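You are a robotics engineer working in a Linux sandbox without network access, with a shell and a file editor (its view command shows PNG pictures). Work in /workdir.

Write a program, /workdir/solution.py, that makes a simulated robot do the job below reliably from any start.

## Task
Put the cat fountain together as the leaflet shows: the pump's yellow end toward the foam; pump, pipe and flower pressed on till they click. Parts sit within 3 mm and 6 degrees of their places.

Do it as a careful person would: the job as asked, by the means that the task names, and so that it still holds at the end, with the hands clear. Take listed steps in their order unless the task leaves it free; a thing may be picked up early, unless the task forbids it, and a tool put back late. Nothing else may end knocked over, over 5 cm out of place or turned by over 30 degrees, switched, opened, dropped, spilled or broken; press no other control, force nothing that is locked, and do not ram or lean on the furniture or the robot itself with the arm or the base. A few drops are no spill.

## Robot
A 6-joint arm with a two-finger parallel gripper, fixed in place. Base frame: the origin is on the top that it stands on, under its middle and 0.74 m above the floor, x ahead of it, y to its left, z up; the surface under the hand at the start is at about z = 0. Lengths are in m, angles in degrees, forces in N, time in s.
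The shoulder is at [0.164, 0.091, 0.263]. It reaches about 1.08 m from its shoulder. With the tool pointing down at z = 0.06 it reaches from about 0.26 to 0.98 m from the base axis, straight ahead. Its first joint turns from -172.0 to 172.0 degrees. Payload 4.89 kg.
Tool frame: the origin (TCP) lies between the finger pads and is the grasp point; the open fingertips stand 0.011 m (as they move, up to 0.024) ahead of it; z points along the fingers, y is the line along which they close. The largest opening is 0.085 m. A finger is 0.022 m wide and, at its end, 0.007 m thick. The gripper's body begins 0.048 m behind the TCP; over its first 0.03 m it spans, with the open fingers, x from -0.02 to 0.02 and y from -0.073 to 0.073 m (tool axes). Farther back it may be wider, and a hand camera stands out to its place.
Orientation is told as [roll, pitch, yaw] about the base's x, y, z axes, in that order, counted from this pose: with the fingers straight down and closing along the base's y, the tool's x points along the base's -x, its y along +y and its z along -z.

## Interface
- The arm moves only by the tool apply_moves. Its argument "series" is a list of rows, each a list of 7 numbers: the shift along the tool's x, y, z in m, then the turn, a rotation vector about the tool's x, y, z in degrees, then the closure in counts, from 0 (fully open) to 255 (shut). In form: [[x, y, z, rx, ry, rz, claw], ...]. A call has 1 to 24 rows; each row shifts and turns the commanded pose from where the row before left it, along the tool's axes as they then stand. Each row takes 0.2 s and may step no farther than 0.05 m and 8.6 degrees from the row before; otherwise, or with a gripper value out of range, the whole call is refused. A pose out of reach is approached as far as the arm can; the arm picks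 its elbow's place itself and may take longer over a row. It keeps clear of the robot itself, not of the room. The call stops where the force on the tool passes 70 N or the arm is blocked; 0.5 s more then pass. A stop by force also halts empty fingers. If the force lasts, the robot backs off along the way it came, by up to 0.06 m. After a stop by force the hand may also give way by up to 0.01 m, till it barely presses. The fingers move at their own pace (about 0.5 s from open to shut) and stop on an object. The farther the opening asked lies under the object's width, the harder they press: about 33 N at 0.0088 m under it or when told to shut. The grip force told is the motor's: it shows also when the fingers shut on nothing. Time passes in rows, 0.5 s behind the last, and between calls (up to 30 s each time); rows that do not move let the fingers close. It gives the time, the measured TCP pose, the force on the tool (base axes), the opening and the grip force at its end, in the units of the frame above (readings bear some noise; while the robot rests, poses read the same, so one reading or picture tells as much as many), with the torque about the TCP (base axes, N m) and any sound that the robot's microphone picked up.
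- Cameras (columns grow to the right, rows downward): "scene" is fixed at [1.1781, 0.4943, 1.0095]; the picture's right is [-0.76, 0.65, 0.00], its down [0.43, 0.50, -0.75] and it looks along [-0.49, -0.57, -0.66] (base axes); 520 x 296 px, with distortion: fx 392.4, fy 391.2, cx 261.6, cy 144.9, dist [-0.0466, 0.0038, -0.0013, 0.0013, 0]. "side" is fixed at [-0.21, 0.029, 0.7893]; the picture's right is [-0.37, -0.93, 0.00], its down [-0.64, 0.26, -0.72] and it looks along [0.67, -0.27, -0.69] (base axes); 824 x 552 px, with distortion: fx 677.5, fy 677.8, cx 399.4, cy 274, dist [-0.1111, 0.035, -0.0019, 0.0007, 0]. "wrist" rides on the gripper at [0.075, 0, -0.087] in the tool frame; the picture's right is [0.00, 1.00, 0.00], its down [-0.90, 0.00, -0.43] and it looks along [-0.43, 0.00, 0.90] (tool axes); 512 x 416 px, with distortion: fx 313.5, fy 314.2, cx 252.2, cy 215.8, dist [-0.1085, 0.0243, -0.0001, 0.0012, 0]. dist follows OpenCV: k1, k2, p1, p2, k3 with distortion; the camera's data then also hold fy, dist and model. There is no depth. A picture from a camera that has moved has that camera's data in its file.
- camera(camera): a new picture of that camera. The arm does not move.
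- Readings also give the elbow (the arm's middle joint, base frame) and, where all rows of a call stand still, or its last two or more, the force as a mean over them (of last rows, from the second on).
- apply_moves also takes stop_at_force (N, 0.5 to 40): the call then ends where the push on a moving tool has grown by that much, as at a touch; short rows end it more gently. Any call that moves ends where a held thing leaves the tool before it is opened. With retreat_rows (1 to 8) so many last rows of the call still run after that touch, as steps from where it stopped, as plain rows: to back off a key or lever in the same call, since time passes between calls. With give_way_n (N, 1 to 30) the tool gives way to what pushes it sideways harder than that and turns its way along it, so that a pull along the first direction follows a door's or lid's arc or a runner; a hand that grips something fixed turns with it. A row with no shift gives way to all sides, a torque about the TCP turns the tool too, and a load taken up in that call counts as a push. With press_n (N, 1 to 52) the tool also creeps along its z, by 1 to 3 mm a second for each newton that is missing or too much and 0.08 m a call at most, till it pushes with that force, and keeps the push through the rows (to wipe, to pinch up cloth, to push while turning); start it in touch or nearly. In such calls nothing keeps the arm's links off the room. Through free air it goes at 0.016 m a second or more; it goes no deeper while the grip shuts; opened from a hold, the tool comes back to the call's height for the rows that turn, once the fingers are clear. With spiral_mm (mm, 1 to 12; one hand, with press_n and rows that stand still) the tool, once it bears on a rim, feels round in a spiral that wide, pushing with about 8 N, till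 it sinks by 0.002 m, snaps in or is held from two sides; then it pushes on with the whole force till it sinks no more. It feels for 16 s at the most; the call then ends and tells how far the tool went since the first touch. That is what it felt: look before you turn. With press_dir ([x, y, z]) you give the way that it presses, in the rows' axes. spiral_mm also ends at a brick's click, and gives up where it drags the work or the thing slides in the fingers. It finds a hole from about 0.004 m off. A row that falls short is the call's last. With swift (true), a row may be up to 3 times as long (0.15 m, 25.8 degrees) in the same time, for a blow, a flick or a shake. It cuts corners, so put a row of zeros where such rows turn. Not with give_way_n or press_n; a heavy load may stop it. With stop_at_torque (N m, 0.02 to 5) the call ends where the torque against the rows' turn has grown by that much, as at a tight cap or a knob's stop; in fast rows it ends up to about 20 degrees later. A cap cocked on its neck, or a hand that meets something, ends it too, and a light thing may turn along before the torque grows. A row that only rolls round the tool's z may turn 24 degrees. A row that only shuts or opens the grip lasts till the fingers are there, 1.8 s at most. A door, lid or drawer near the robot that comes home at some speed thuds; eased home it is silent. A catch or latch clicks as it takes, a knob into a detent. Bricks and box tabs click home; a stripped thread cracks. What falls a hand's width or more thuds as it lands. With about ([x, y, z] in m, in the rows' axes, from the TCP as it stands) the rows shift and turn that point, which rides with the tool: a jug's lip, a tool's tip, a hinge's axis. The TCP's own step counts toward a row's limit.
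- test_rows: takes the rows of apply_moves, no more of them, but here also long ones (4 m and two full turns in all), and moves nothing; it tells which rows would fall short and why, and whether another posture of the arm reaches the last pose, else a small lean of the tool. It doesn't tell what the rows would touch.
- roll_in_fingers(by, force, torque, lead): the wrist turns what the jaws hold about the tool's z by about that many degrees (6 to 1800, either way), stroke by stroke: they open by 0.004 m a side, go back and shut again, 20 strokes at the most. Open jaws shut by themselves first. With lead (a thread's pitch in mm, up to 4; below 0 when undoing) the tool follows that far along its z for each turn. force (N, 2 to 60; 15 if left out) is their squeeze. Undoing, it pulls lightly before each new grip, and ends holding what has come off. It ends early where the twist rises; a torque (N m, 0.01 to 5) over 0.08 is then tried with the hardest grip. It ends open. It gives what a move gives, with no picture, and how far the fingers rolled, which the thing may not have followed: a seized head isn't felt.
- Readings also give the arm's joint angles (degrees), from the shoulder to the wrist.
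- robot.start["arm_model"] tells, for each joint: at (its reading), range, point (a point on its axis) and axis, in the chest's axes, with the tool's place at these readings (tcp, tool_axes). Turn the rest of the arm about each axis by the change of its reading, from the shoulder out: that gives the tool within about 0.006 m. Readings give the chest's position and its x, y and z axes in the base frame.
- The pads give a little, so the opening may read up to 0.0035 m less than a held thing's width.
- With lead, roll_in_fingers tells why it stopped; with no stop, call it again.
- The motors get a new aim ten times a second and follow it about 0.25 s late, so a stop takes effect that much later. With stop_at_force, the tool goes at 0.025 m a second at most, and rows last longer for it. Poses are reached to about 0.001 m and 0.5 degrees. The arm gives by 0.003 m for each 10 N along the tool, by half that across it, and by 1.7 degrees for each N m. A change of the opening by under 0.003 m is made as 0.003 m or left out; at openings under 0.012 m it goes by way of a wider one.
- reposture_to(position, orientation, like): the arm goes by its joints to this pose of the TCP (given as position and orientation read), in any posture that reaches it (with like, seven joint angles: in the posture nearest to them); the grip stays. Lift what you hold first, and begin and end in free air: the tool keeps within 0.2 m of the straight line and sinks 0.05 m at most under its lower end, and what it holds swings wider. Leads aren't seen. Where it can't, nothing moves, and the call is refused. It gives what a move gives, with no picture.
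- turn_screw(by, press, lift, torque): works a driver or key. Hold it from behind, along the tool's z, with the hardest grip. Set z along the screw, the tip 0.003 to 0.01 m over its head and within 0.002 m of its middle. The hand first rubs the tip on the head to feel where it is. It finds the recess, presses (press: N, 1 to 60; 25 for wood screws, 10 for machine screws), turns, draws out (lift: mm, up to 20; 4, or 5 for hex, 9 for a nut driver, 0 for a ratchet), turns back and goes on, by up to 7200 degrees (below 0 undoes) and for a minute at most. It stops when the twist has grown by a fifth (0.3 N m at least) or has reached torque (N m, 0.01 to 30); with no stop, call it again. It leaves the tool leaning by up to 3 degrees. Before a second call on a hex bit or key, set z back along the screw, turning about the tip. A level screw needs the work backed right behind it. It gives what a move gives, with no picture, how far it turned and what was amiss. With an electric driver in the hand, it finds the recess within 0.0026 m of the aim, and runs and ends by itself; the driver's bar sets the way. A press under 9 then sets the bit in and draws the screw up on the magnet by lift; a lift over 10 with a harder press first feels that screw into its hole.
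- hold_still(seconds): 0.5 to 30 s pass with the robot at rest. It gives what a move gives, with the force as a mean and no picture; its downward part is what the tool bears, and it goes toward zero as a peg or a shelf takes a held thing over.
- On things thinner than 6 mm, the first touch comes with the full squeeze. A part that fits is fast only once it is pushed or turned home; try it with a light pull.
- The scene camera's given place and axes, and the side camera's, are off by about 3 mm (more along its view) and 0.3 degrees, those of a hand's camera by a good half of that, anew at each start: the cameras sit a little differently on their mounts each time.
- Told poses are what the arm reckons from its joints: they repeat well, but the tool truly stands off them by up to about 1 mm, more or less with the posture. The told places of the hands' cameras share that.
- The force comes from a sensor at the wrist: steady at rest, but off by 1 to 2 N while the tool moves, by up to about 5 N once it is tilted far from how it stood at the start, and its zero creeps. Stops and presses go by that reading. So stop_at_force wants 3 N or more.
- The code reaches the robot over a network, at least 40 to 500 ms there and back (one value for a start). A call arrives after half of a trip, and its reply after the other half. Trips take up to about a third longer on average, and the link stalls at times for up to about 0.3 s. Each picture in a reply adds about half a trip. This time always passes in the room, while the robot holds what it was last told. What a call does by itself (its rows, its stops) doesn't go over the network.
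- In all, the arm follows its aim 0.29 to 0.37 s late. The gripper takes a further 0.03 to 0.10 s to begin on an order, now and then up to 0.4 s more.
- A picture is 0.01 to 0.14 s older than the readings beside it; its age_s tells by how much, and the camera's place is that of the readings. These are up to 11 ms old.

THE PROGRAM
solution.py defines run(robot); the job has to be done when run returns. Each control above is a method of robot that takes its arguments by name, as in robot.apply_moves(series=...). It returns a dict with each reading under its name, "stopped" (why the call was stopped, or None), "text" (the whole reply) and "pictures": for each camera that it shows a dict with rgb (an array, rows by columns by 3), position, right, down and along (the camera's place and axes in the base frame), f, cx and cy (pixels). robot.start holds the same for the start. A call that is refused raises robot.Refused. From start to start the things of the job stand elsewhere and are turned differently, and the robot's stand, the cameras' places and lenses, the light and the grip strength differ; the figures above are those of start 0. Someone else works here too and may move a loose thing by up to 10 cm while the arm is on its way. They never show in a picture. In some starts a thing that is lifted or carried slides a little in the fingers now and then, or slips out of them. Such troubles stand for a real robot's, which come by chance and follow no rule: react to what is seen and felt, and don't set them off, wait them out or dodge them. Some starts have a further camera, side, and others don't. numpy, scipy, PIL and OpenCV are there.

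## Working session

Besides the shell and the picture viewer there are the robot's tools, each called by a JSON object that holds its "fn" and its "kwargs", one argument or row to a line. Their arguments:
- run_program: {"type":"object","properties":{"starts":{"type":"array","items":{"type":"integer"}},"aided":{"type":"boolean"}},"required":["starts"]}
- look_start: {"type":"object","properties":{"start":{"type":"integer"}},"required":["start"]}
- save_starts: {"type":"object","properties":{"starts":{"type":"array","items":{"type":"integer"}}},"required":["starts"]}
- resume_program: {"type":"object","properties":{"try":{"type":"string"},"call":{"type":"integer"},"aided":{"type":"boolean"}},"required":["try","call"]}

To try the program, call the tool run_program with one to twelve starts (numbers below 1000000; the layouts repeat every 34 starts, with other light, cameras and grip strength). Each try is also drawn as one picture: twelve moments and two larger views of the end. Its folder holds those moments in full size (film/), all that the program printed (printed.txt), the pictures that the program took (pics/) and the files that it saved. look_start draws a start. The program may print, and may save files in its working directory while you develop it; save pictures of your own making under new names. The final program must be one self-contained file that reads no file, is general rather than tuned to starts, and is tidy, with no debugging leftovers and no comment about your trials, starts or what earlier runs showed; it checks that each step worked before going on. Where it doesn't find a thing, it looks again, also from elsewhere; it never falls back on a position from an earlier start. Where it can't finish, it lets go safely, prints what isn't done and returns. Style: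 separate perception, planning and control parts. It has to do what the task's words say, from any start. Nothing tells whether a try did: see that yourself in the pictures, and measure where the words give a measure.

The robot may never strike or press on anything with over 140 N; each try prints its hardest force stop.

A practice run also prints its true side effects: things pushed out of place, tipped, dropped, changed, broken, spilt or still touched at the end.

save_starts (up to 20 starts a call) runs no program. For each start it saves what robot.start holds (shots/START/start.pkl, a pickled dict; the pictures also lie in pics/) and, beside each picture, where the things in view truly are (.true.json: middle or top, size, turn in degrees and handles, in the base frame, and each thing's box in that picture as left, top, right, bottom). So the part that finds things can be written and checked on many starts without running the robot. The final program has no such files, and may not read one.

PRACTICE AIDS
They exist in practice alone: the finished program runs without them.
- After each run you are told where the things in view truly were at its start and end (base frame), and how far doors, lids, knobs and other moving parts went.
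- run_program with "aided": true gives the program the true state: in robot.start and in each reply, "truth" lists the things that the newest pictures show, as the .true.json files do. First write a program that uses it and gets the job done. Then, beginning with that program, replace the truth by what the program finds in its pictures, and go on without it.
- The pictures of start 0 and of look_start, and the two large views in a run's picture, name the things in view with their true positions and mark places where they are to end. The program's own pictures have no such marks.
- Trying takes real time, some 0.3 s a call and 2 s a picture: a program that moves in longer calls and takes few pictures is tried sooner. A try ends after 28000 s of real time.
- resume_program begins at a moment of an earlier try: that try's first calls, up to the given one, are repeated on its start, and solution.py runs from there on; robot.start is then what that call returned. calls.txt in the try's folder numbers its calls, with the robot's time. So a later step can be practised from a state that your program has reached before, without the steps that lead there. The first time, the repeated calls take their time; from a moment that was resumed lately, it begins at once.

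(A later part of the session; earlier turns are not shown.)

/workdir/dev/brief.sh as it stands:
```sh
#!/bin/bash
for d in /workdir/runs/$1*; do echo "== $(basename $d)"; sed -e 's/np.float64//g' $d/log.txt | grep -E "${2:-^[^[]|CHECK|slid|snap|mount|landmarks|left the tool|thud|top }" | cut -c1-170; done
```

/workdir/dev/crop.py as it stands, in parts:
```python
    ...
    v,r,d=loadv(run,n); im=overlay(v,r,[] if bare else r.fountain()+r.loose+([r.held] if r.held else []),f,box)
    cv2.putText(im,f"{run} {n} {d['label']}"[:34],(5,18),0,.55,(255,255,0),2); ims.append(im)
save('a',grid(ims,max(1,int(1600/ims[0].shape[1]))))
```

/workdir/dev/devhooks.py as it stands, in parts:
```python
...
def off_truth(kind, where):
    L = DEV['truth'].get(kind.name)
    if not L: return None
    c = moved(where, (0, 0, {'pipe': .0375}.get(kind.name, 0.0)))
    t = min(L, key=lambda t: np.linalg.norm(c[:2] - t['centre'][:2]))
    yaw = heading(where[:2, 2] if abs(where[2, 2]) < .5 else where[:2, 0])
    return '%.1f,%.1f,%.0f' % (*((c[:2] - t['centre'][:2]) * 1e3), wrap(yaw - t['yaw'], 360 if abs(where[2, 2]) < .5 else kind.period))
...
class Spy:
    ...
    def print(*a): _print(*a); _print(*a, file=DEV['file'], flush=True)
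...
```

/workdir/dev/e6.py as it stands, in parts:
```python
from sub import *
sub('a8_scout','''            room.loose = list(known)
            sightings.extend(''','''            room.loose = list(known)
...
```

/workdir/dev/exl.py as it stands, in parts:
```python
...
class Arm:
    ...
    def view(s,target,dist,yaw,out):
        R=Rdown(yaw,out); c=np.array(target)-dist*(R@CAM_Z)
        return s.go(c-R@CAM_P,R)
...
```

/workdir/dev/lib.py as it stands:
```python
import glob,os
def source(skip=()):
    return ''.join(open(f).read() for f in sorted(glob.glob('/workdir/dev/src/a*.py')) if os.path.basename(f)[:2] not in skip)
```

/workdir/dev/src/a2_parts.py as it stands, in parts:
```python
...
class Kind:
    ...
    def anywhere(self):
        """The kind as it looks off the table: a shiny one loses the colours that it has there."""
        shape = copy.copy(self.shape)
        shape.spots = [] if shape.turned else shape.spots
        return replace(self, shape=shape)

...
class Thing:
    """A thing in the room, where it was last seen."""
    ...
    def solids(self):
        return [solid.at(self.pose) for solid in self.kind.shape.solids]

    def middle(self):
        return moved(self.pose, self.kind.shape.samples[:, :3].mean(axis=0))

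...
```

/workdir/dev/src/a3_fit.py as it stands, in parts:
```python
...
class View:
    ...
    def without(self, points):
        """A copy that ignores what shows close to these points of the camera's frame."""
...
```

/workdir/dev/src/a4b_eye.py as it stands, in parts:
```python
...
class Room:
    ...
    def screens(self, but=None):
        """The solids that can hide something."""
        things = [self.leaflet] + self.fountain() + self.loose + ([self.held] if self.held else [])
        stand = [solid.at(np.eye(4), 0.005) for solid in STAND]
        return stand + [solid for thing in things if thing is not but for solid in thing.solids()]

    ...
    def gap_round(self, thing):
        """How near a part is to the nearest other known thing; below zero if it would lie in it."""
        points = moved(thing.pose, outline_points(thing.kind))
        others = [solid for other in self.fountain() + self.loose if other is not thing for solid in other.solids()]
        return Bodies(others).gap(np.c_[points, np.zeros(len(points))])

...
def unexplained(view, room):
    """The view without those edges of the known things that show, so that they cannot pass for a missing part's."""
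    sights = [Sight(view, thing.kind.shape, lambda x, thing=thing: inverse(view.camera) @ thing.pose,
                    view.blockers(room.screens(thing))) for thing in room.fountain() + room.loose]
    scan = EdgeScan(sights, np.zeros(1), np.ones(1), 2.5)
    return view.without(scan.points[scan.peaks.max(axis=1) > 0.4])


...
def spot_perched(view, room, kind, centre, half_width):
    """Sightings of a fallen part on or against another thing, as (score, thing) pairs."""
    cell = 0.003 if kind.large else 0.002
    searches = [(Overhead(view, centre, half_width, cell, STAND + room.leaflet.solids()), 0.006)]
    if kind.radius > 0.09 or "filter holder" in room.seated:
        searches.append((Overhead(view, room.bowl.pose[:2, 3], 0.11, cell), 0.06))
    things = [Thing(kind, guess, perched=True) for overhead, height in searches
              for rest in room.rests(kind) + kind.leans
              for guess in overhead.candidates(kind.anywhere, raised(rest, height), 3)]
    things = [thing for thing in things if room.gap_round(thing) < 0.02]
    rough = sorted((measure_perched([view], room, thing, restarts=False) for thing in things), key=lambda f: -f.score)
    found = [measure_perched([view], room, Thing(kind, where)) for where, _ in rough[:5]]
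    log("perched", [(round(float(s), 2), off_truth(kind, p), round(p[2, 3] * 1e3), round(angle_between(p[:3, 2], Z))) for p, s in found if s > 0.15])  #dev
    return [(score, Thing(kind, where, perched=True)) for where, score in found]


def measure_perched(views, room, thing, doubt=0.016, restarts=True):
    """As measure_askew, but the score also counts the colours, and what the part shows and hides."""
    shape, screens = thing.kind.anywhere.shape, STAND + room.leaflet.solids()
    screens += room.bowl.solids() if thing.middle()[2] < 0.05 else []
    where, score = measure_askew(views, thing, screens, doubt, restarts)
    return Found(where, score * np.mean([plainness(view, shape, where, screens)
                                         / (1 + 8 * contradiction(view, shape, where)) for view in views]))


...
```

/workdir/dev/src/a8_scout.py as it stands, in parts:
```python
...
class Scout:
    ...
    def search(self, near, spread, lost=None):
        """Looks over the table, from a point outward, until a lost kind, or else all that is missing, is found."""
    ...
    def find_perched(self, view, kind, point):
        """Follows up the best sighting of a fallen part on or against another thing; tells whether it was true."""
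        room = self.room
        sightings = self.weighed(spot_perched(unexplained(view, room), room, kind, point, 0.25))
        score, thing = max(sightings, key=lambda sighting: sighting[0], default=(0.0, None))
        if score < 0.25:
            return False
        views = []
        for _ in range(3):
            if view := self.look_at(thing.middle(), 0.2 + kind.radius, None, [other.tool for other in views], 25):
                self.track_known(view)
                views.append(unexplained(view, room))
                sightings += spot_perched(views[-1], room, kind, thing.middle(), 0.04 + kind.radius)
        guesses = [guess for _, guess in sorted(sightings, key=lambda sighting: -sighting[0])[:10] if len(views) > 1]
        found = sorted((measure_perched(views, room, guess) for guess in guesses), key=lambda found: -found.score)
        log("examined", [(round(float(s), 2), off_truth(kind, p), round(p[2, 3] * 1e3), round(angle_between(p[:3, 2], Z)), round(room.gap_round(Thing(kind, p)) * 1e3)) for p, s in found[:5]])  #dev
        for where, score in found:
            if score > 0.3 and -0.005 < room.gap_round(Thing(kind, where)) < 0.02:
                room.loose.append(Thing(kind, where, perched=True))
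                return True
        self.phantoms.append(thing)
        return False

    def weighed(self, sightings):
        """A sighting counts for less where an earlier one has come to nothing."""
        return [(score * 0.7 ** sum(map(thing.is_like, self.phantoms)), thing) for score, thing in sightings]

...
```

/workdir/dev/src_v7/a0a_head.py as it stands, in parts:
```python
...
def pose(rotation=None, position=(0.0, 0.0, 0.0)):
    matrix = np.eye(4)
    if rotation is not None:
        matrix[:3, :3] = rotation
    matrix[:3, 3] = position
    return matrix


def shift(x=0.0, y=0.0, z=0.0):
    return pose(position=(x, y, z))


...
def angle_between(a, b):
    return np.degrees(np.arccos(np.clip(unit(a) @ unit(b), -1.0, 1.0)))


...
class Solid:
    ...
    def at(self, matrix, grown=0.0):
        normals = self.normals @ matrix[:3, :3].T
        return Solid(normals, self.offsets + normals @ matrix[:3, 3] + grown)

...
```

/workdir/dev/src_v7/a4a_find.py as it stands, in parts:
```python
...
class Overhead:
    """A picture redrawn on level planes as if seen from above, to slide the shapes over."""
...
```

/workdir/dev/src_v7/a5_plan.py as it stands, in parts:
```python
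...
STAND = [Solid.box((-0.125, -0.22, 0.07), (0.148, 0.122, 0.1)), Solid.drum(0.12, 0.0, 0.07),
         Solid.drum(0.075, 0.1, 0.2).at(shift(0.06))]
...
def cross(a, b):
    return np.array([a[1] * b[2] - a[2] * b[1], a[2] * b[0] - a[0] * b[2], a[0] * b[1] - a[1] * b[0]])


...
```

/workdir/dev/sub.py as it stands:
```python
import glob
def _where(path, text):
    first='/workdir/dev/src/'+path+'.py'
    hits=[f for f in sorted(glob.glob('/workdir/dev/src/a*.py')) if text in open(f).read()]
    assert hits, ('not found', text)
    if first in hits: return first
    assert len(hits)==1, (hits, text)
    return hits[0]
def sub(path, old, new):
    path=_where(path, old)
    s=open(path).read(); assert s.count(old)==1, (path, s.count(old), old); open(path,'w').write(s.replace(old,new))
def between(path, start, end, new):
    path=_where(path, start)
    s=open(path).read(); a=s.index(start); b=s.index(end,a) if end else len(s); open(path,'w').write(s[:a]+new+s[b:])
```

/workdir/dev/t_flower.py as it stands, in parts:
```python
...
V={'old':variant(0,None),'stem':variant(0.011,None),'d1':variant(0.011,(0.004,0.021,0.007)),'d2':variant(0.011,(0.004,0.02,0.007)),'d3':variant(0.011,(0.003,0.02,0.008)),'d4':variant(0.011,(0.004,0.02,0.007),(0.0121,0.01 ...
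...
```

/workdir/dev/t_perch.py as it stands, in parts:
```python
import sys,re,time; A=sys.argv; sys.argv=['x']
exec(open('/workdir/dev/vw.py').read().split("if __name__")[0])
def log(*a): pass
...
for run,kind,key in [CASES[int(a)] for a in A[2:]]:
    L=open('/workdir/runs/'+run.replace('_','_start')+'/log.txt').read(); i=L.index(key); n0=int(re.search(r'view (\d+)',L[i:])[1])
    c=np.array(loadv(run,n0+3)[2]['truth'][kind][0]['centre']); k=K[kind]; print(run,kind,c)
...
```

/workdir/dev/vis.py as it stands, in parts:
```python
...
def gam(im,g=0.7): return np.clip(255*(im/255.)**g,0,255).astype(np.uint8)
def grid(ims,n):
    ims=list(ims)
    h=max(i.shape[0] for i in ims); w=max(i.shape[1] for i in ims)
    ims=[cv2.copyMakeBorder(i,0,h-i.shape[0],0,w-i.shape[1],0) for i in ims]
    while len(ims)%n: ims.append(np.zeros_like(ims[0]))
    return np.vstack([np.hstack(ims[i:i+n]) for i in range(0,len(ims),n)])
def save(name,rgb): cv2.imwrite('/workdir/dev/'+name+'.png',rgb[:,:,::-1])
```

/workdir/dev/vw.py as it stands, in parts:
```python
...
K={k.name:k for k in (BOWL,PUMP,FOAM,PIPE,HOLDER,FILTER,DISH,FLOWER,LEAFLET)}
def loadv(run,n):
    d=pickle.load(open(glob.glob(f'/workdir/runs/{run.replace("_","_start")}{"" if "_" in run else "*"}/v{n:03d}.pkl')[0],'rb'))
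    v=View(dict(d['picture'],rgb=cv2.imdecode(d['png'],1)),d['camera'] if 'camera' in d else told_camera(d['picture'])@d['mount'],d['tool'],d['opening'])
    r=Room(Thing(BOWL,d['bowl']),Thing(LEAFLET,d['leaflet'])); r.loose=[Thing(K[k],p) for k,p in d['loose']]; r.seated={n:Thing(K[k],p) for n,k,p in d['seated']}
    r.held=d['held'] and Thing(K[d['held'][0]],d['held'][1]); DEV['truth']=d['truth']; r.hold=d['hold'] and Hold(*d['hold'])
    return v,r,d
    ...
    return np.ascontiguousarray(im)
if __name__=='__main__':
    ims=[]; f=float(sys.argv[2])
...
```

View /workdir/dev/a.png

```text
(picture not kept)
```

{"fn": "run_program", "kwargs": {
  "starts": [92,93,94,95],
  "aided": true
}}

```text
start 92: the program ran to its end; ended at 475 s after 209 calls; force stops 0; side effects: none; picture: runs/033_start92/film.png
truly, at the start (base frame, m): fountain bowl middle [0.588, -0.182, 0.035], turned 164.0 degrees; foam strainer middle [0.781, -0.27, 0.014], turned 60.0 degrees; filter holder middle [0.297, -0.17, 0.015], turned -162.0 degrees; carbon filter middle [0.533, -0.398, 0.008], turned 171.0 degrees; carbon filter middle [0.309, -0.462, 0.008], turned -29.0 degrees; drinking dish middle [0.714, -0.424, 0.017], turned 171.0 degrees; fountain pump middle [0.913, -0.341, 0.02], turned 142.0 degrees; riser pipe middle [0.394, -0.36, 0.011], turned -70.0 degrees; flower spout middle [0.162, -0.474, 0.014], turned 93.0 degrees
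truly, at the end (base frame, m): fountain bowl middle [0.588, -0.182, 0.035], turned 164.0 degrees; foam strainer middle [0.549, -0.171, 0.02], turned -16.0 degrees; filter holder middle [0.589, -0.183, 0.063], turned 164.0 degrees; carbon filter middle [0.537, -0.167, 0.06], turned 163.0 degrees; carbon filter middle [0.679, -0.183, 0.076], turned -48.0 degrees; drinking dish middle [0.714, -0.424, 0.017], turned 171.0 degrees; fountain pump middle [0.588, -0.182, 0.026], turned 164.0 degrees; riser pipe middle [0.588, -0.182, 0.076], turned -79.0 degrees; flower spout middle [0.162, -0.474, 0.014], turned 93.0 degrees
pipe: the part has swung round in the fingers
second filter: stress drop
ABORTED

start 93: the program ran to its end; ended at 401 s after 186 calls; force stops 0; side effects: none; picture: runs/033_start93/film.png
truly, at the start (base frame, m): fountain bowl middle [0.639, -0.241, 0.035], turned 0.0 degrees; foam strainer middle [0.591, -0.545, 0.014], turned -88.0 degrees; filter holder middle [0.31, -0.223, 0.015], turned 171.0 degrees; carbon filter middle [0.405, -0.464, 0.008], turned 151.0 degrees; carbon filter middle [0.189, -0.49, 0.008], turned 104.0 degrees; drinking dish middle [0.667, -0.429, 0.017], turned 175.0 degrees; fountain pump middle [0.944, -0.249, 0.02], turned 36.0 degrees; riser pipe middle [0.169, -0.287, 0.038], turned 158.0 degrees; flower spout middle [0.144, -0.372, 0.014], turned 12.0 degrees; leaflet middle [0.588, -0.687, 0.133], turned 178.0 degrees
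truly, at the end (base frame, m): fountain bowl middle [0.639, -0.241, 0.035], turned 0.0 degrees; foam strainer middle [0.679, -0.241, 0.02], turned -179.0 degrees; filter holder middle [0.639, -0.241, 0.063], turned -180.0 degrees; carbon filter middle [0.457, -0.385, 0.05], turned 90.0 degrees; carbon filter middle [0.189, -0.49, 0.008], turned 104.0 degrees; drinking dish middle [0.667, -0.429, 0.017], turned 175.0 degrees; fountain pump middle [0.639, -0.241, 0.026], turned 0.0 degrees; riser pipe middle [0.639, -0.241, 0.076], turned -142.0 degrees; flower spout middle [0.144, -0.372, 0.014], turned 12.0 degrees; leaflet middle [0.588, -0.687, 0.133], turned 178.0 degrees
first filter: stress drop
first filter: the part has slipped on the way
then: the part has left the fingers
ABORTED

start 94: the program ran to its end; ended at 554 s after 249 calls; force stops 0; side effects: none; picture: runs/033_start94/film.png
truly, at the start (base frame, m): fountain bowl middle [0.557, -0.133, 0.035], turned -15.0 degrees; foam strainer middle [0.77, -0.213, 0.014], turned -28.0 degrees; filter holder middle [0.286, -0.225, 0.015], turned -81.0 degrees; carbon filter middle [0.561, -0.295, 0.008], turned 62.0 degrees; carbon filter middle [0.157, -0.423, 0.008], turned -128.0 degrees; drinking dish middle [0.807, -0.34, 0.017], turned 6.0 degrees; fountain pump middle [0.847, -0.485, 0.02], turned -118.0 degrees; riser pipe middle [0.242, -0.067, 0.038], turned -168.0 degrees; flower spout middle [0.135, -0.3, 0.014], turned -109.0 degrees; leaflet middle [0.543, -0.542, 0.133], turned -179.0 degrees; long oak board middle [-0.02, -0.37, 0.008], turned 179.0 degrees
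truly, at the end (base frame, m): fountain bowl middle [0.557, -0.133, 0.035], turned -15.0 degrees; foam strainer middle [0.596, -0.143, 0.02], turned 166.0 degrees; filter holder middle [0.557, -0.133, 0.063], turned -14.0 degrees; carbon filter middle [0.611, -0.147, 0.06], turned -15.0 degrees; carbon filter middle [0.504, -0.119, 0.06], turned -14.0 degrees; drinking dish middle [0.435, -0.185, 0.069], turned 24.0 degrees; fountain pump middle [0.557, -0.133, 0.026], turned -15.0 degrees; riser pipe middle [0.557, -0.133, 0.076], turned -151.0 degrees; flower spout middle [0.135, -0.3, 0.014], turned -109.0 degrees; leaflet middle [0.543, -0.542, 0.133], turned -179.0 degrees
pump: there is no way to take the part there
second filter: stress drop
recovered second filter after 78
dish: stress drop
ABORTED

start 95: the program ran to its end; ended at 666 s after 323 calls; force stops 0; side effects: none; picture: runs/033_start95/film.png
truly, at the start (base frame, m): fountain bowl middle [0.129, -0.437, 0.035], turned -169.0 degrees; foam strainer middle [0.303, -0.205, 0.014], turned -174.0 degrees; filter holder middle [0.123, -0.677, 0.015], turned -176.0 degrees; carbon filter middle [0.352, -0.538, 0.008], turned 96.0 degrees; carbon filter middle [0.3, -0.907, 0.008], turned 40.0 degrees; drinking dish middle [0.525, -0.157, 0.017], turned -176.0 degrees; fountain pump middle [0.448, -0.318, 0.02], turned -92.0 degrees; riser pipe middle [0.369, -0.74, 0.011], turned -46.0 degrees; flower spout middle [0.461, -0.711, 0.014], turned 93.0 degrees
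truly, at the end (base frame, m): fountain bowl middle [0.129, -0.438, 0.035], turned -169.0 degrees; foam strainer middle [0.09, -0.445, 0.02], turned -169.0 degrees; filter holder middle [0.128, -0.437, 0.063], turned -169.0 degrees; carbon filter middle [0.181, -0.436, 0.065], turned 160.0 degrees; carbon filter middle [0.3, -0.907, 0.008], turned 40.0 degrees; drinking dish middle [0.526, -0.154, 0.017], turned -176.0 degrees; fountain pump middle [0.129, -0.438, 0.026], turned -169.0 degrees; riser pipe middle [0.129, -0.438, 0.076], turned -12.0 degrees; flower spout middle [0.461, -0.711, 0.014], turned 93.0 degrees
pump: the part has been moved
pump: the part has been moved
pipe: the part has slipped on the way
then: the part has left the fingers
filter holder: stress drop
recovered filter holder after 68
filter holder: stress drop
recovered filter holder after 74
first filter: stress drop
recovered first filter after 43
first filter: stress drop
ABORTED
```

```bash
cd /workdir/dev; ./brief.sh 033 "DROP|examined|CLEARING|^[^[]" | grep -v -E "stress drop|DROP plan"
```

```text
== 033_start92
pipe: the part has swung round in the fingers
[310] DROP over bowl
[310] DROP second filter b [ 0.69 -0.18  0.09] 0.2 from bowl [-0.09 -0.03]
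[339] examined [(0.23, '8.1,10.9,4', 30, 10, -2), (0.23, '30.5,-19.6,-177', 32, 95, -2), (0.23, '-4.6,-0.7,4', 28, 9, -2), (0.2, '26.6,-20.2,-177', 58, 96, -1), (0.2, '20
[381] examined [(0.21, '-21.6,11.7,2', 21, 18, -3), (0.18, '-15.2,18.2,2', 23, 18, -2), (0.09, '30.8,-8.2,2', 31, 46, -2), (0.07, '0.8,37.5,6', 25, 17, -2), (0.07, '17.6,
[419] examined [(0.2, '-21.7,11.3,7', 21, 9, -2), (0.19, '-31.3,10.3,8', 10, 7, -8), (0.18, '-14.0,19.7,3', 23, 14, -2), (0.18, '-22.8,14.6,-5', 13, 29, -3), (0.15, '-36.
[454] examined [(0.17, '-33.2,-18.5,7', 26, 9, -1), (0.16, '12.9,27.9,9', 32, 110, -2), (0.14, '-18.7,20.7,-1', 11, 30, -3), (0.14, '-44.7,-31.5,7', 23, 10, 0), (0.12, '-
[462] DROP failed [ 0.68 -0.18  0.08]
ABORTED
== 033_start93
[241] DROP over dish
[241] DROP first filter p [ 0.65 -0.39  0.07] 0.31 from bowl [ 0.01 -0.15]
[271] examined [(0.62, '0.2,-8.0,131', 30, 91, -1), (0.62, '0.2,-8.0,131', 30, 91, -1), (0.62, '0.2,-8.0,131', 30, 91, -1), (0.62, '0.1,-8.0,131', 30, 91, -1), (0.55, '-1
first filter: the part has slipped on the way
then: the part has left the fingers
[388] DROP failed [ 0.46 -0.39  0.05]
ABORTED
== 033_start94
pump: there is no way to take the part there
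[276] DROP over bowl
[276] DROP second filter b [ 0.59 -0.08  0.13] 0.1 from bowl [0.02 0.06]
[308] examined [(0.25, '-8.5,-4.0,2', 18, 23, -2), (0.24, '-7.0,-3.6,0', 20, 19, -1), (0.24, '-6.9,-3.6,0', 20, 19, -2), (0.19, '-7.2,-22.6,-9', 7, 43, -6), (0.18, '-6.4,
[336] examined [(0.33, '1.1,2.6,1', 69, 23, 3), (0.2, '-16.4,-26.1,-2', 12, 10, -14), (0.18, '-4.4,-24.4,-2', 14, 10, -14), (0.18, '-4.3,-23.9,-2', 14, 10, -13), (0.18, '
recovered second filter after 78
[391] DROP over bowl
[391] DROP dish b [ 0.45 -0.19  0.13] 0.26 from bowl [-0.09 -0.08]
[444] examined [(0.15, '9.0,4.6,0', 53, 36, 4), (0.14, '8.6,4.9,0', 52, 36, 4), (0.1, '22.1,13.9,2', 10, 4, -12), (0.07, '74.5,82.0,-57', 13, 13, -8), (0.07, '129.2,103.3
[543] DROP failed [ 0.43 -0.18  0.07]
ABORTED
== 033_start95
pump: the part has been moved
pump: the part has been moved
pipe: the part has slipped on the way
then: the part has left the fingers
[182] examined [(0.24, '-249.5,69.6,132', 17, 91, -2), (0.11, '-236.4,-87.2,-68', 11, 70, -3), (0.11, '-237.5,-89.2,-70', 13, 68, -2), (0.09, '-217.7,-81.0,133', 21, 92, 
[290] DROP over filter
[290] DROP filter holder p [ 0.31 -0.52  0.09] 0.36 from bowl [-0.16  0.11]
[330] examined [(0.78, '-0.2,-0.4,0', 17, 0, 5), (0.78, '-0.2,-0.4,0', 17, 0, 5), (0.78, '-0.2,-0.4,0', 17, 0, 5), (0.78, '-0.2,-0.4,0', 17, 0, 5), (0.78, '-0.2,-0.4,0', 
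recovered filter holder after 68
[363] DROP over bowl
[363] DROP filter holder b [ 0.19 -0.47  0.13] 0.08 from bowl [-0.06  0.04]
[414] examined [(0.79, '-0.3,1.3,0', 11, 8, 7), (0.79, '-0.3,1.3,0', 11, 8, 6), (0.79, '-0.3,1.3,0', 11, 8, 6), (0.79, '-0.3,1.3,0', 11, 8, 7), (0.79, '-0.3,1.3,0', 11, 8
recovered filter holder after 74
[475] DROP over dish
[475] DROP first filter p [ 0.51 -0.2   0.07] 0.28 from bowl [-0.42 -0.16]
[505] examined [(0.74, '0.5,-0.3,0', 10, 0, 0), (0.74, '0.5,-0.3,0', 10, 0, 0), (0.74, '0.5,-0.3,0', 10, 0, 0), (0.74, '0.5,-0.2,0', 10, 0, 0), (0.74, '0.5,-0.4,0', 10, 0
recovered first filter after 43
[526] DROP over bowl
[526] DROP first filter b [ 0.18 -0.43  0.13] 0.22 from bowl [-0.05 -0.  ]
[555] examined [(0.21, '1.8,7.3,1', 23, 13, -1), (0.14, '-1.2,-6.7,0', 30, 2, 1), (0.14, '-2.0,-7.0,0', 28, 4, 2), (0.13, '-3.2,-6.5,-0', 28, 9, 0), (0.12, '-2.8,-6.6,0',
[582] examined [(0.23, '-43.4,11.5,0', 25, 11, -4), (0.2, '1.9,7.1,0', 23, 11, -1), (0.19, '1.4,7.6,0', 23, 15, -2), (0.17, '-51.6,-10.9,0', 25, 11, -3), (0.16, '-0.9,-7.
[624] examined [(0.2, '-9.4,-10.7,2', 25, 9, -3), (0.09, '2.2,2.8,-1', 28, 11, -2), (0.08, '-2.5,3.4,0', 31, 11, -2), (0.08, '-3.8,-8.8,1', 33, 5, -2), (0.08, '-3.9,-8.8,
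[654] DROP failed [ 0.18 -0.44  0.07]
ABORTED
```

```bash
cd /workdir/dev; cat > last.py <<'E'
import sys,glob; A=sys.argv; sys.argv=['x']
exec(open('/workdir/dev/vw.py').read().split("if __name__")[0])
ims=[]
for run in A[1:]:
    ns=sorted(int(f[-7:-4]) for f in glob.glob('/workdir/runs/'+run.replace('_','_start')+'/v*.pkl'))[-3:]
    for n in ns:
        v,r,d=loadv(run,n); w=unexplained(v,r); im=gam(v.rgb,0.8); im[w.ignored]=(im[w.ignored]*(1,0.7,0.7)).astype(np.uint8)
        cv2.putText(im,f'{run} {n}',(5,18),0,.6,(255,255,0),2); ims.append(im)
save('a',grid(ims,3))
E
python3 last.py 033_92 033_93 033_94 033_95
```

```text
(no output)
```

View /workdir/dev/a.png

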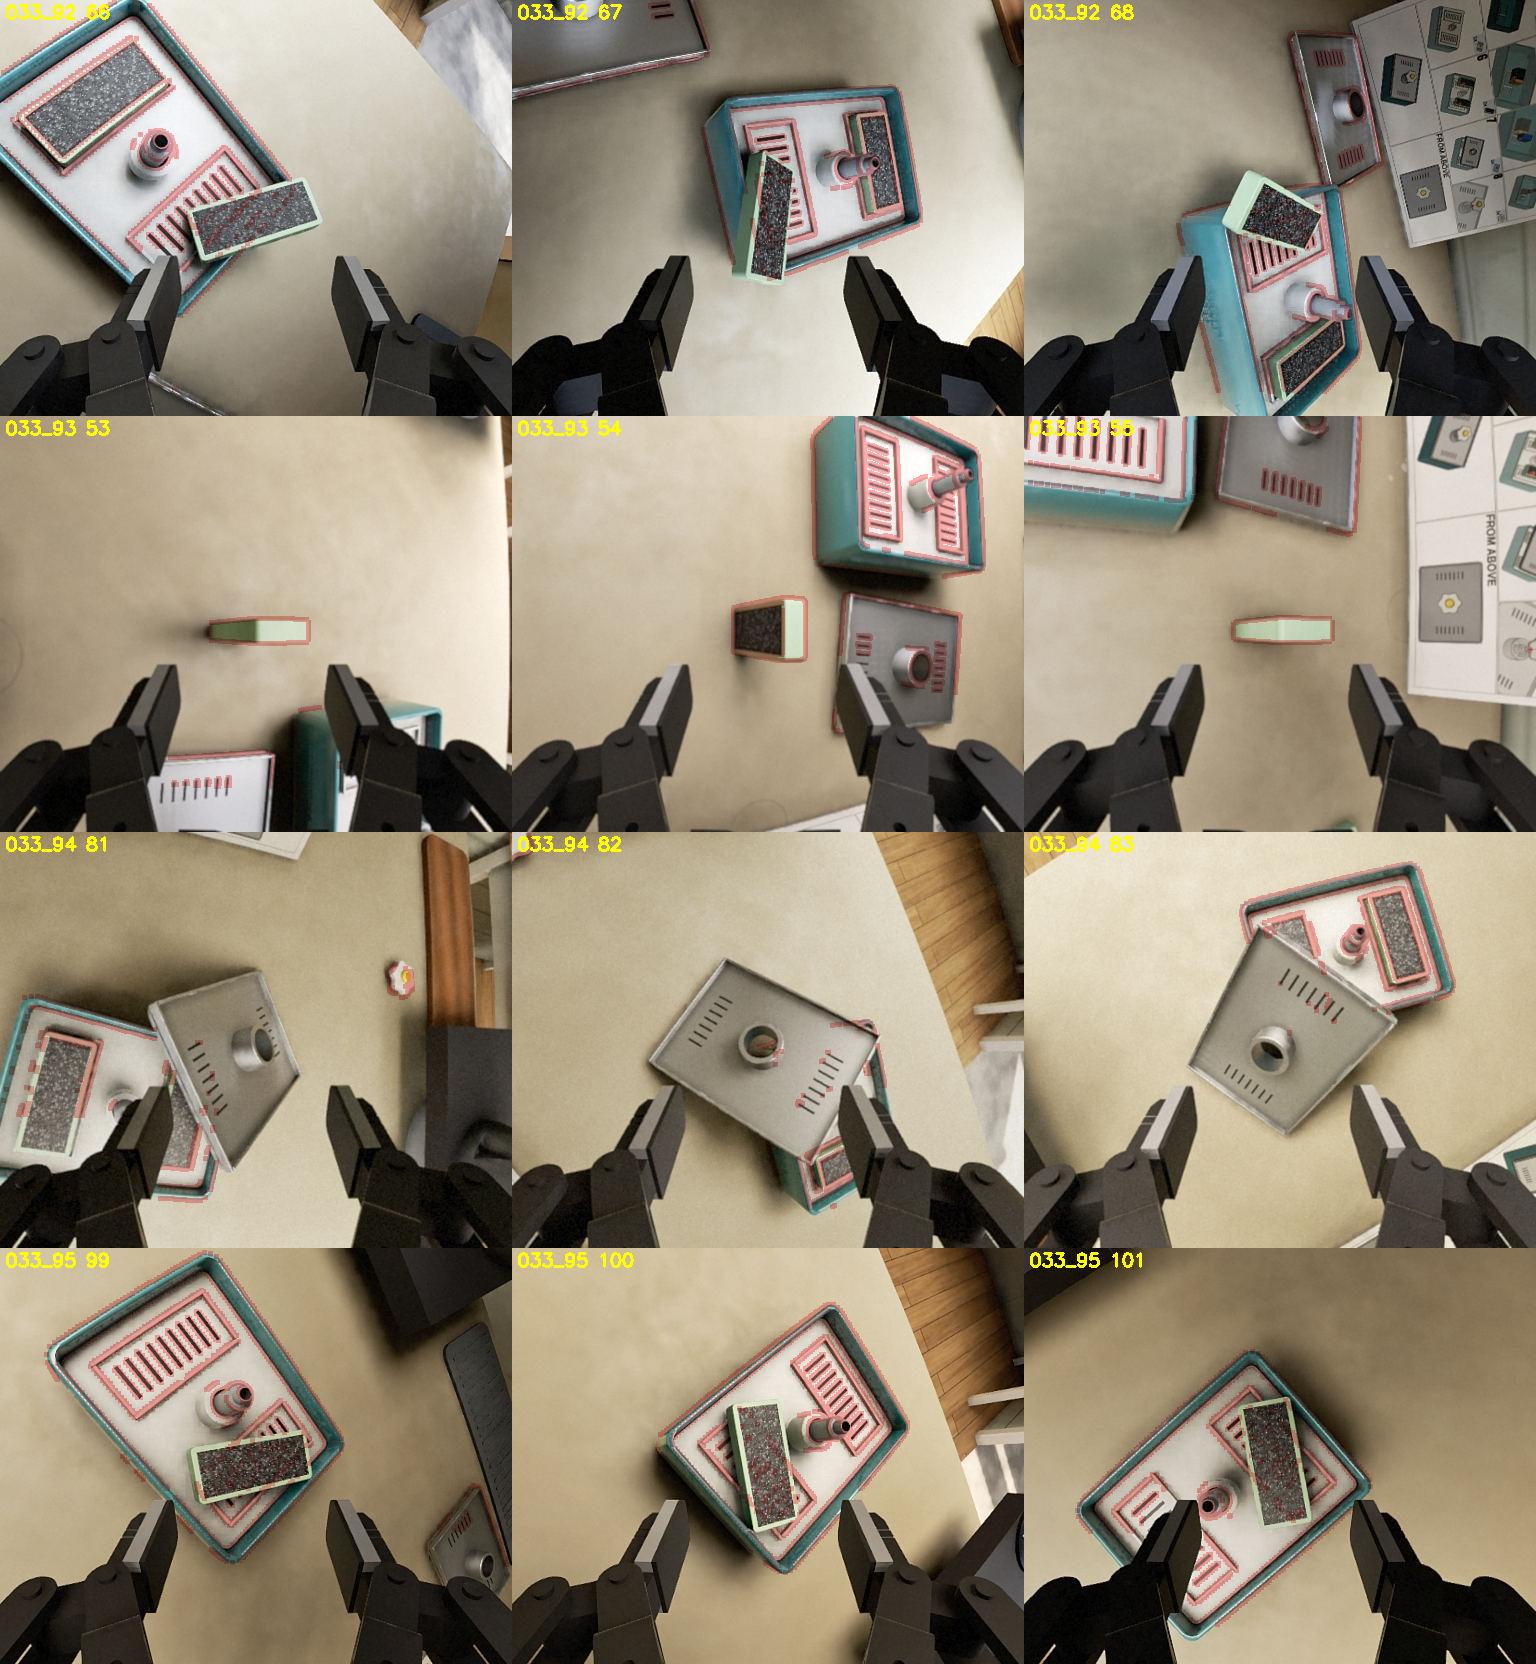

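```bash
cd /workdir/dev; cat > e1.py <<'E'
from sub import *
sub('a4b_eye','''    return view.without(scan.points[scan.peaks.max(axis=1) > 0.4])''','''    return view.without(scan.points[ndimage.binary_opening(scan.peaks.max(axis=1) > 0.4, np.ones(5))])''')
sub('a4b_eye','''    shape, screens = thing.kind.anywhere.shape, STAND + room.leaflet.solids()
    screens += room.bowl.solids() if thing.middle()[2] < 0.05 else []
''','''    shape, screens = thing.kind.anywhere.shape, [solid.at(shift(z=-doubt / 2)) for solid in room.screens(thing)]
''')
sub('a4b_eye','''Overhead(view, room.bowl.pose[:2, 3], 0.11, cell), 0.06))''','''Overhead(view, room.bowl.pose[:2, 3], 0.12 + kind.radius, cell), 0.06))''')
between('a8_scout','''        guesses = [guess for _, guess in sorted(''','''    def weighed(''','''        found = settle_perched(views, room, sightings) if len(views) > 1 else None
        (room.loose if found else self.phantoms).append(found or thing)
        return bool(found)

''')
sub('a4b_eye','''def measure_perched(''','''def settle_perched(views, room, sightings):
    """The thing that some sightings show, going by pictures from several sides; None if they come to nothing."""
    guesses = [guess for _, guess in sorted(sightings, key=lambda sighting: -sighting[0])[:10]]
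    fits = sorted((measure_perched(views, room, guess) for guess in guesses), key=lambda found: -found.score)
    log("examined", [(round(float(s), 2), off_truth(guesses[0].kind, p), round(p[2, 3] * 1e3), round(angle_between(p[:3, 2], Z)), round(room.gap_round(Thing(guesses[0].kind, p)) * 1e3)) for p, s in fits[:5]])  #dev
    things = [Thing(guesses[0].kind, where, perched=True) for where, score in fits if score > 0.3]
    return next((thing for thing in things if -0.005 < room.gap_round(thing) < 0.02), None)


def measure_perched(''')
E
python3 e1.py
cat > t_exam.py <<'E'
import sys,re,time,glob; A=sys.argv; sys.argv=['x']
exec(open('/workdir/dev/vw.py').read().split("if __name__")[0])
def log(*a):
    if a[0]=='examined': print('     ',str(a[1][:4]).replace("'",""),flush=True)
jobs=[]
for pat in A[2:]:
  for path in sorted(glob.glob('/workdir/runs/'+pat.replace('_','_start')+'*')):
    run=path.split('/')[-1].replace('_start','_'); L=open(path+'/log.txt').read().splitlines(); group=[]; kind=None; seen=set()
    for l in L:
        if m:=re.search(r'DROP (?:first |second |filter )?(pump|foam|pipe|holder|filter|dish|flower) [a-z] \[',l): kind=m[1]; drop=l
        m=re.match(r'\[\d+\] view (\d+) look_at<(find_perched|shoot)',l)
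        if m:
            group=group+[int(m[1])] if group and int(m[1])==group[-1]+1 else [int(m[1])]
            if len(group)==3:
                if kind and (drop not in seen or m[2]=='shoot'): jobs.append((run,kind,group)); seen.add(drop)
                group=[]
for run,kind,group in jobs[int(A[1][0])::int(A[1][1])]:
    k=K[kind]; V=[loadv(run,n) for n in group]; r=V[-1][1]; r.fallen.add(k); r.held=None
    cam=V[0][0].camera; c=np.array(min(V[-1][2]['truth'][kind][:2],key=lambda t:np.linalg.norm(np.cross(np.array(t['centre'])-cam[:3,3],cam[:3,2])))['centre'])
    r.loose=[t for t in r.loose if not (t.kind is k and np.linalg.norm(t.middle()-c)<0.03)]
    views=[unexplained(v,r) for v,_,_ in V]; S=[]; t0=time.time(); tops=[]
    for w in views:
        s=spot_perched(w,r,k,c,0.04+k.radius); S+=s
        b=max(s,key=lambda p:p[0],default=None); tops.append(b and (round(float(b[0]),2),round(np.linalg.norm(b[1].middle()-c)*1e3)))
    print(run,kind,group,c*1e3,tops); f=settle_perched(views,r,S) if S else None
    print('      ->',f and np.round((f.middle()-c)*1e3),round(time.time()-t0),'s',flush=True)
E
cat > par.sh <<'E'
#!/bin/bash
s=$1; shift
OMP_NUM_THREADS=1 python3 $s 02 "$@" > h1.txt 2>&1 &
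OMP_NUM_THREADS=1 python3 $s 12 "$@" > h2.txt 2>&1; wait; cat h1.txt h2.txt
E
chmod +x par.sh; ./par.sh t_exam.py 032 033
```

```text
032_91 pump [12, 13, 14] [720. 238.  29.] [(0.77, 7), (0.79, 6), (0.66, 7)]
      [(0.7, 0.3,-0.2,0, 9, 1, 0), (0.7, 0.3,-0.2,0, 9, 1, 0), (0.7, 0.3,-0.2,0, 9, 1, 0), (0.49, 14.7,-4.2,-90, 24, 93, -3)]
      -> [-1. -5. -3.] 6 s
032_91 foam [47, 48, 49] [625. 503.  15.] [(0.7, 1), (0.32, 2), (0.79, 0)]
      [(0.52, -1.6,-13.5,-1, 15, 86, 2), (0.52, -1.6,-13.5,-1, 15, 86, 2), (0.52, -1.6,-13.5,-1, 15, 87, 2), (0.52, -1.6,-13.5,-1, 15, 87, 2)]
      -> [0. 0. 1.] 4 s
033_92 filter [50, 51, 52] [ 679. -183.   76.] [(0.6, 56), (0.55, 1), (0.74, 1)]
      [(0.56, 3.7,-1.4,-0, 69, 24, 2), (0.56, 3.7,-1.4,-0, 69, 24, 2), (0.56, 3.7,-1.4,-0, 69, 24, 1), (0.56, 3.7,-1.4,-0, 69, 24, 1)]
      -> [ 1. -1.  0.] 12 s
033_93 filter [37, 38, 39] [ 646. -389.   30.] [(0.82, 6), (0.74, 8), (0.63, 2)]
      [(0.63, 0.2,-8.0,131, 30, 91, -1), (0.62, 0.2,-8.0,131, 30, 91, -1), (0.62, 0.2,-8.0,131, 30, 91, -1), (0.54, -1.6,7.8,-49, 31, 88, 0)]
      -> [-1. -0. -0.] 12 s
033_94 filter [47, 48, 49] [585. -78.  74.] [(0.53, 1), (0.53, 1), (0.65, 1)]
      [(0.55, 1.1,2.5,1, 67, 23, 1), (0.55, 1.1,2.5,1, 67, 23, 1), (0.55, 1.1,2.5,1, 67, 23, 1), (0.55, 1.1,2.5,1, 67, 23, 1)]
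      -> [ 0. -1.  1.] 13 s
033_94 dish [81, 82, 83] [ 435. -185.   69.] [(0.13, 50), (0.36, 4), (0.12, 46)]
      [(0.31, 9.8,4.2,0, 57, 36, 4), (0.31, 9.9,4.3,0, 57, 36, 4), (0.12, 12.3,16.8,7, 14, 8, -6), (0.12, 10.6,3.4,-4, 57, 39, 7)]
      -> [ 3.  1. -1.] 25 s
033_95 holder [63, 64, 65] [ 280. -620.   24.] [(0.85, 9), (0.83, 9), (0.81, 9)]
      [(0.79, -0.3,1.3,0, 11, 8, 6), (0.79, -0.3,1.3,0, 11, 8, 7), (0.79, -0.3,1.3,0, 11, 8, 7), (0.79, -0.3,1.3,0, 11, 8, 7)]
      -> [-0.  1. -8.] 26 s
033_95 filter [83, 84, 85] [ 181. -436.   65.] [(0.45, 30), (0.47, 1), (0.51, 1)]
      [(0.45, -0.3,-0.1,0, 57, 1, 4), (0.45, -1.0,0.2,0, 57, 3, 4), (0.45, -1.0,0.2,0, 57, 3, 4), (0.45, -1.0,0.2,0, 57, 3, 4)]
      -> [-0.  0. -1.] 13 s
032_91 pump [20, 21, 22] [658. 408.  31.] [(0.79, 8), (0.59, 6), (0.57, 7)]
      [(0.6, -2.9,2.8,-0, 11, 12, 2), (0.59, -2.6,2.6,-0, 11, 11, 2), (0.59, -2.9,2.8,-0, 11, 12, 2), (0.36, 9.6,-9.3,91, 23, 80, -1)]
      -> [ 3.  4. -3.] 5 s
032_91 foam [71, 72, 73] [625. 503.  15.] [(0.79, 0), (0.3, 3), (0.67, 1)]
      [(0.51, -1.7,-13.4,-1, 15, 86, 2), (0.51, -1.7,-13.4,-1, 15, 86, 2), (0.51, -1.6,-13.5,-1, 15, 88, 2), (0.51, -1.6,-13.5,-1, 15, 88, 2)]
      -> [-0.  0.  1.] 4 s
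033_92 filter [66, 67, 68] [ 679. -183.   76.] [(0.59, 36), (0.26, 1), (0.57, 1)]
      [(0.42, 3.5,-1.3,0, 69, 24, 2), (0.41, 3.6,-1.3,0, 69, 24, 2), (0.41, 3.6,-1.3,0, 69, 24, 2), (0.09, 18.8,9.6,2, 44, 16, -2)]
      -> [ 0. -0.  0.] 13 s
033_93 filter [53, 54, 55] [ 457. -385.   50.] [(0.07, 122), (0.04, 117), (0.15, 136)]
      [(0.08, 63.1,124.9,-90, 75, 67, -2), (0.05, 79.6,128.3,88, 92, 127, 2), (0.03, 79.5,111.8,86, 92, 127, 2), (0.03, 86.8,42.2,55, 29, 38, -2)]
      -> None 10 s
033_94 dish [67, 68, 69] [ 435. -185.   69.] [(0.1, 71), (0.04, 165), (0.1, 110)]
      [(0.06, 40.9,55.9,29, 36, 8, -5), (0.05, 60.0,83.8,42, 33, 27, -9), (0.05, -22.5,65.1,18, 53, 39, 3), (0.05, 14.3,68.2,26, 50, 43, -2)]
      -> None 23 s
033_95 holder [55, 56, 57] [ 382. -520.   31.] [(0.82, 9), (0.82, 9), (0.78, 8)]
      [(0.8, -0.2,-0.4,0, 17, 0, 5), (0.8, -0.2,-0.4,0, 17, 0, 5), (0.8, -0.2,-0.4,0, 17, 0, 5), (0.8, -0.2,-0.4,0, 17, 0, 5)]
      -> [-0. -0. -8.] 28 s
033_95 filter [76, 77, 78] [ 514. -204.   17.] [(0.84, 1), (0.77, 1), (0.83, 1)]
      [(0.79, 0.5,-0.3,0, 10, 0, 0), (0.79, 0.5,-0.3,0, 10, 0, 0), (0.79, 0.5,-0.3,0, 10, 0, 0), (0.79, 0.5,-0.3,0, 10, 0, 0)]
      -> [ 1. -0.  0.] 9 s
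033_95 filter [99, 100, 101] [ 181. -436.   65.] [(0.59, 0), (0.68, 1), (0.53, 1)]
      [(0.58, -0.3,0.3,0, 57, 0, 4), (0.58, -0.3,0.4,0, 57, 1, 4), (0.58, -0.3,0.4,0, 57, 1, 4), (0.58, -0.3,0.4,0, 57, 1, 4)]
      -> [-0.  0.  0.] 12 s
```

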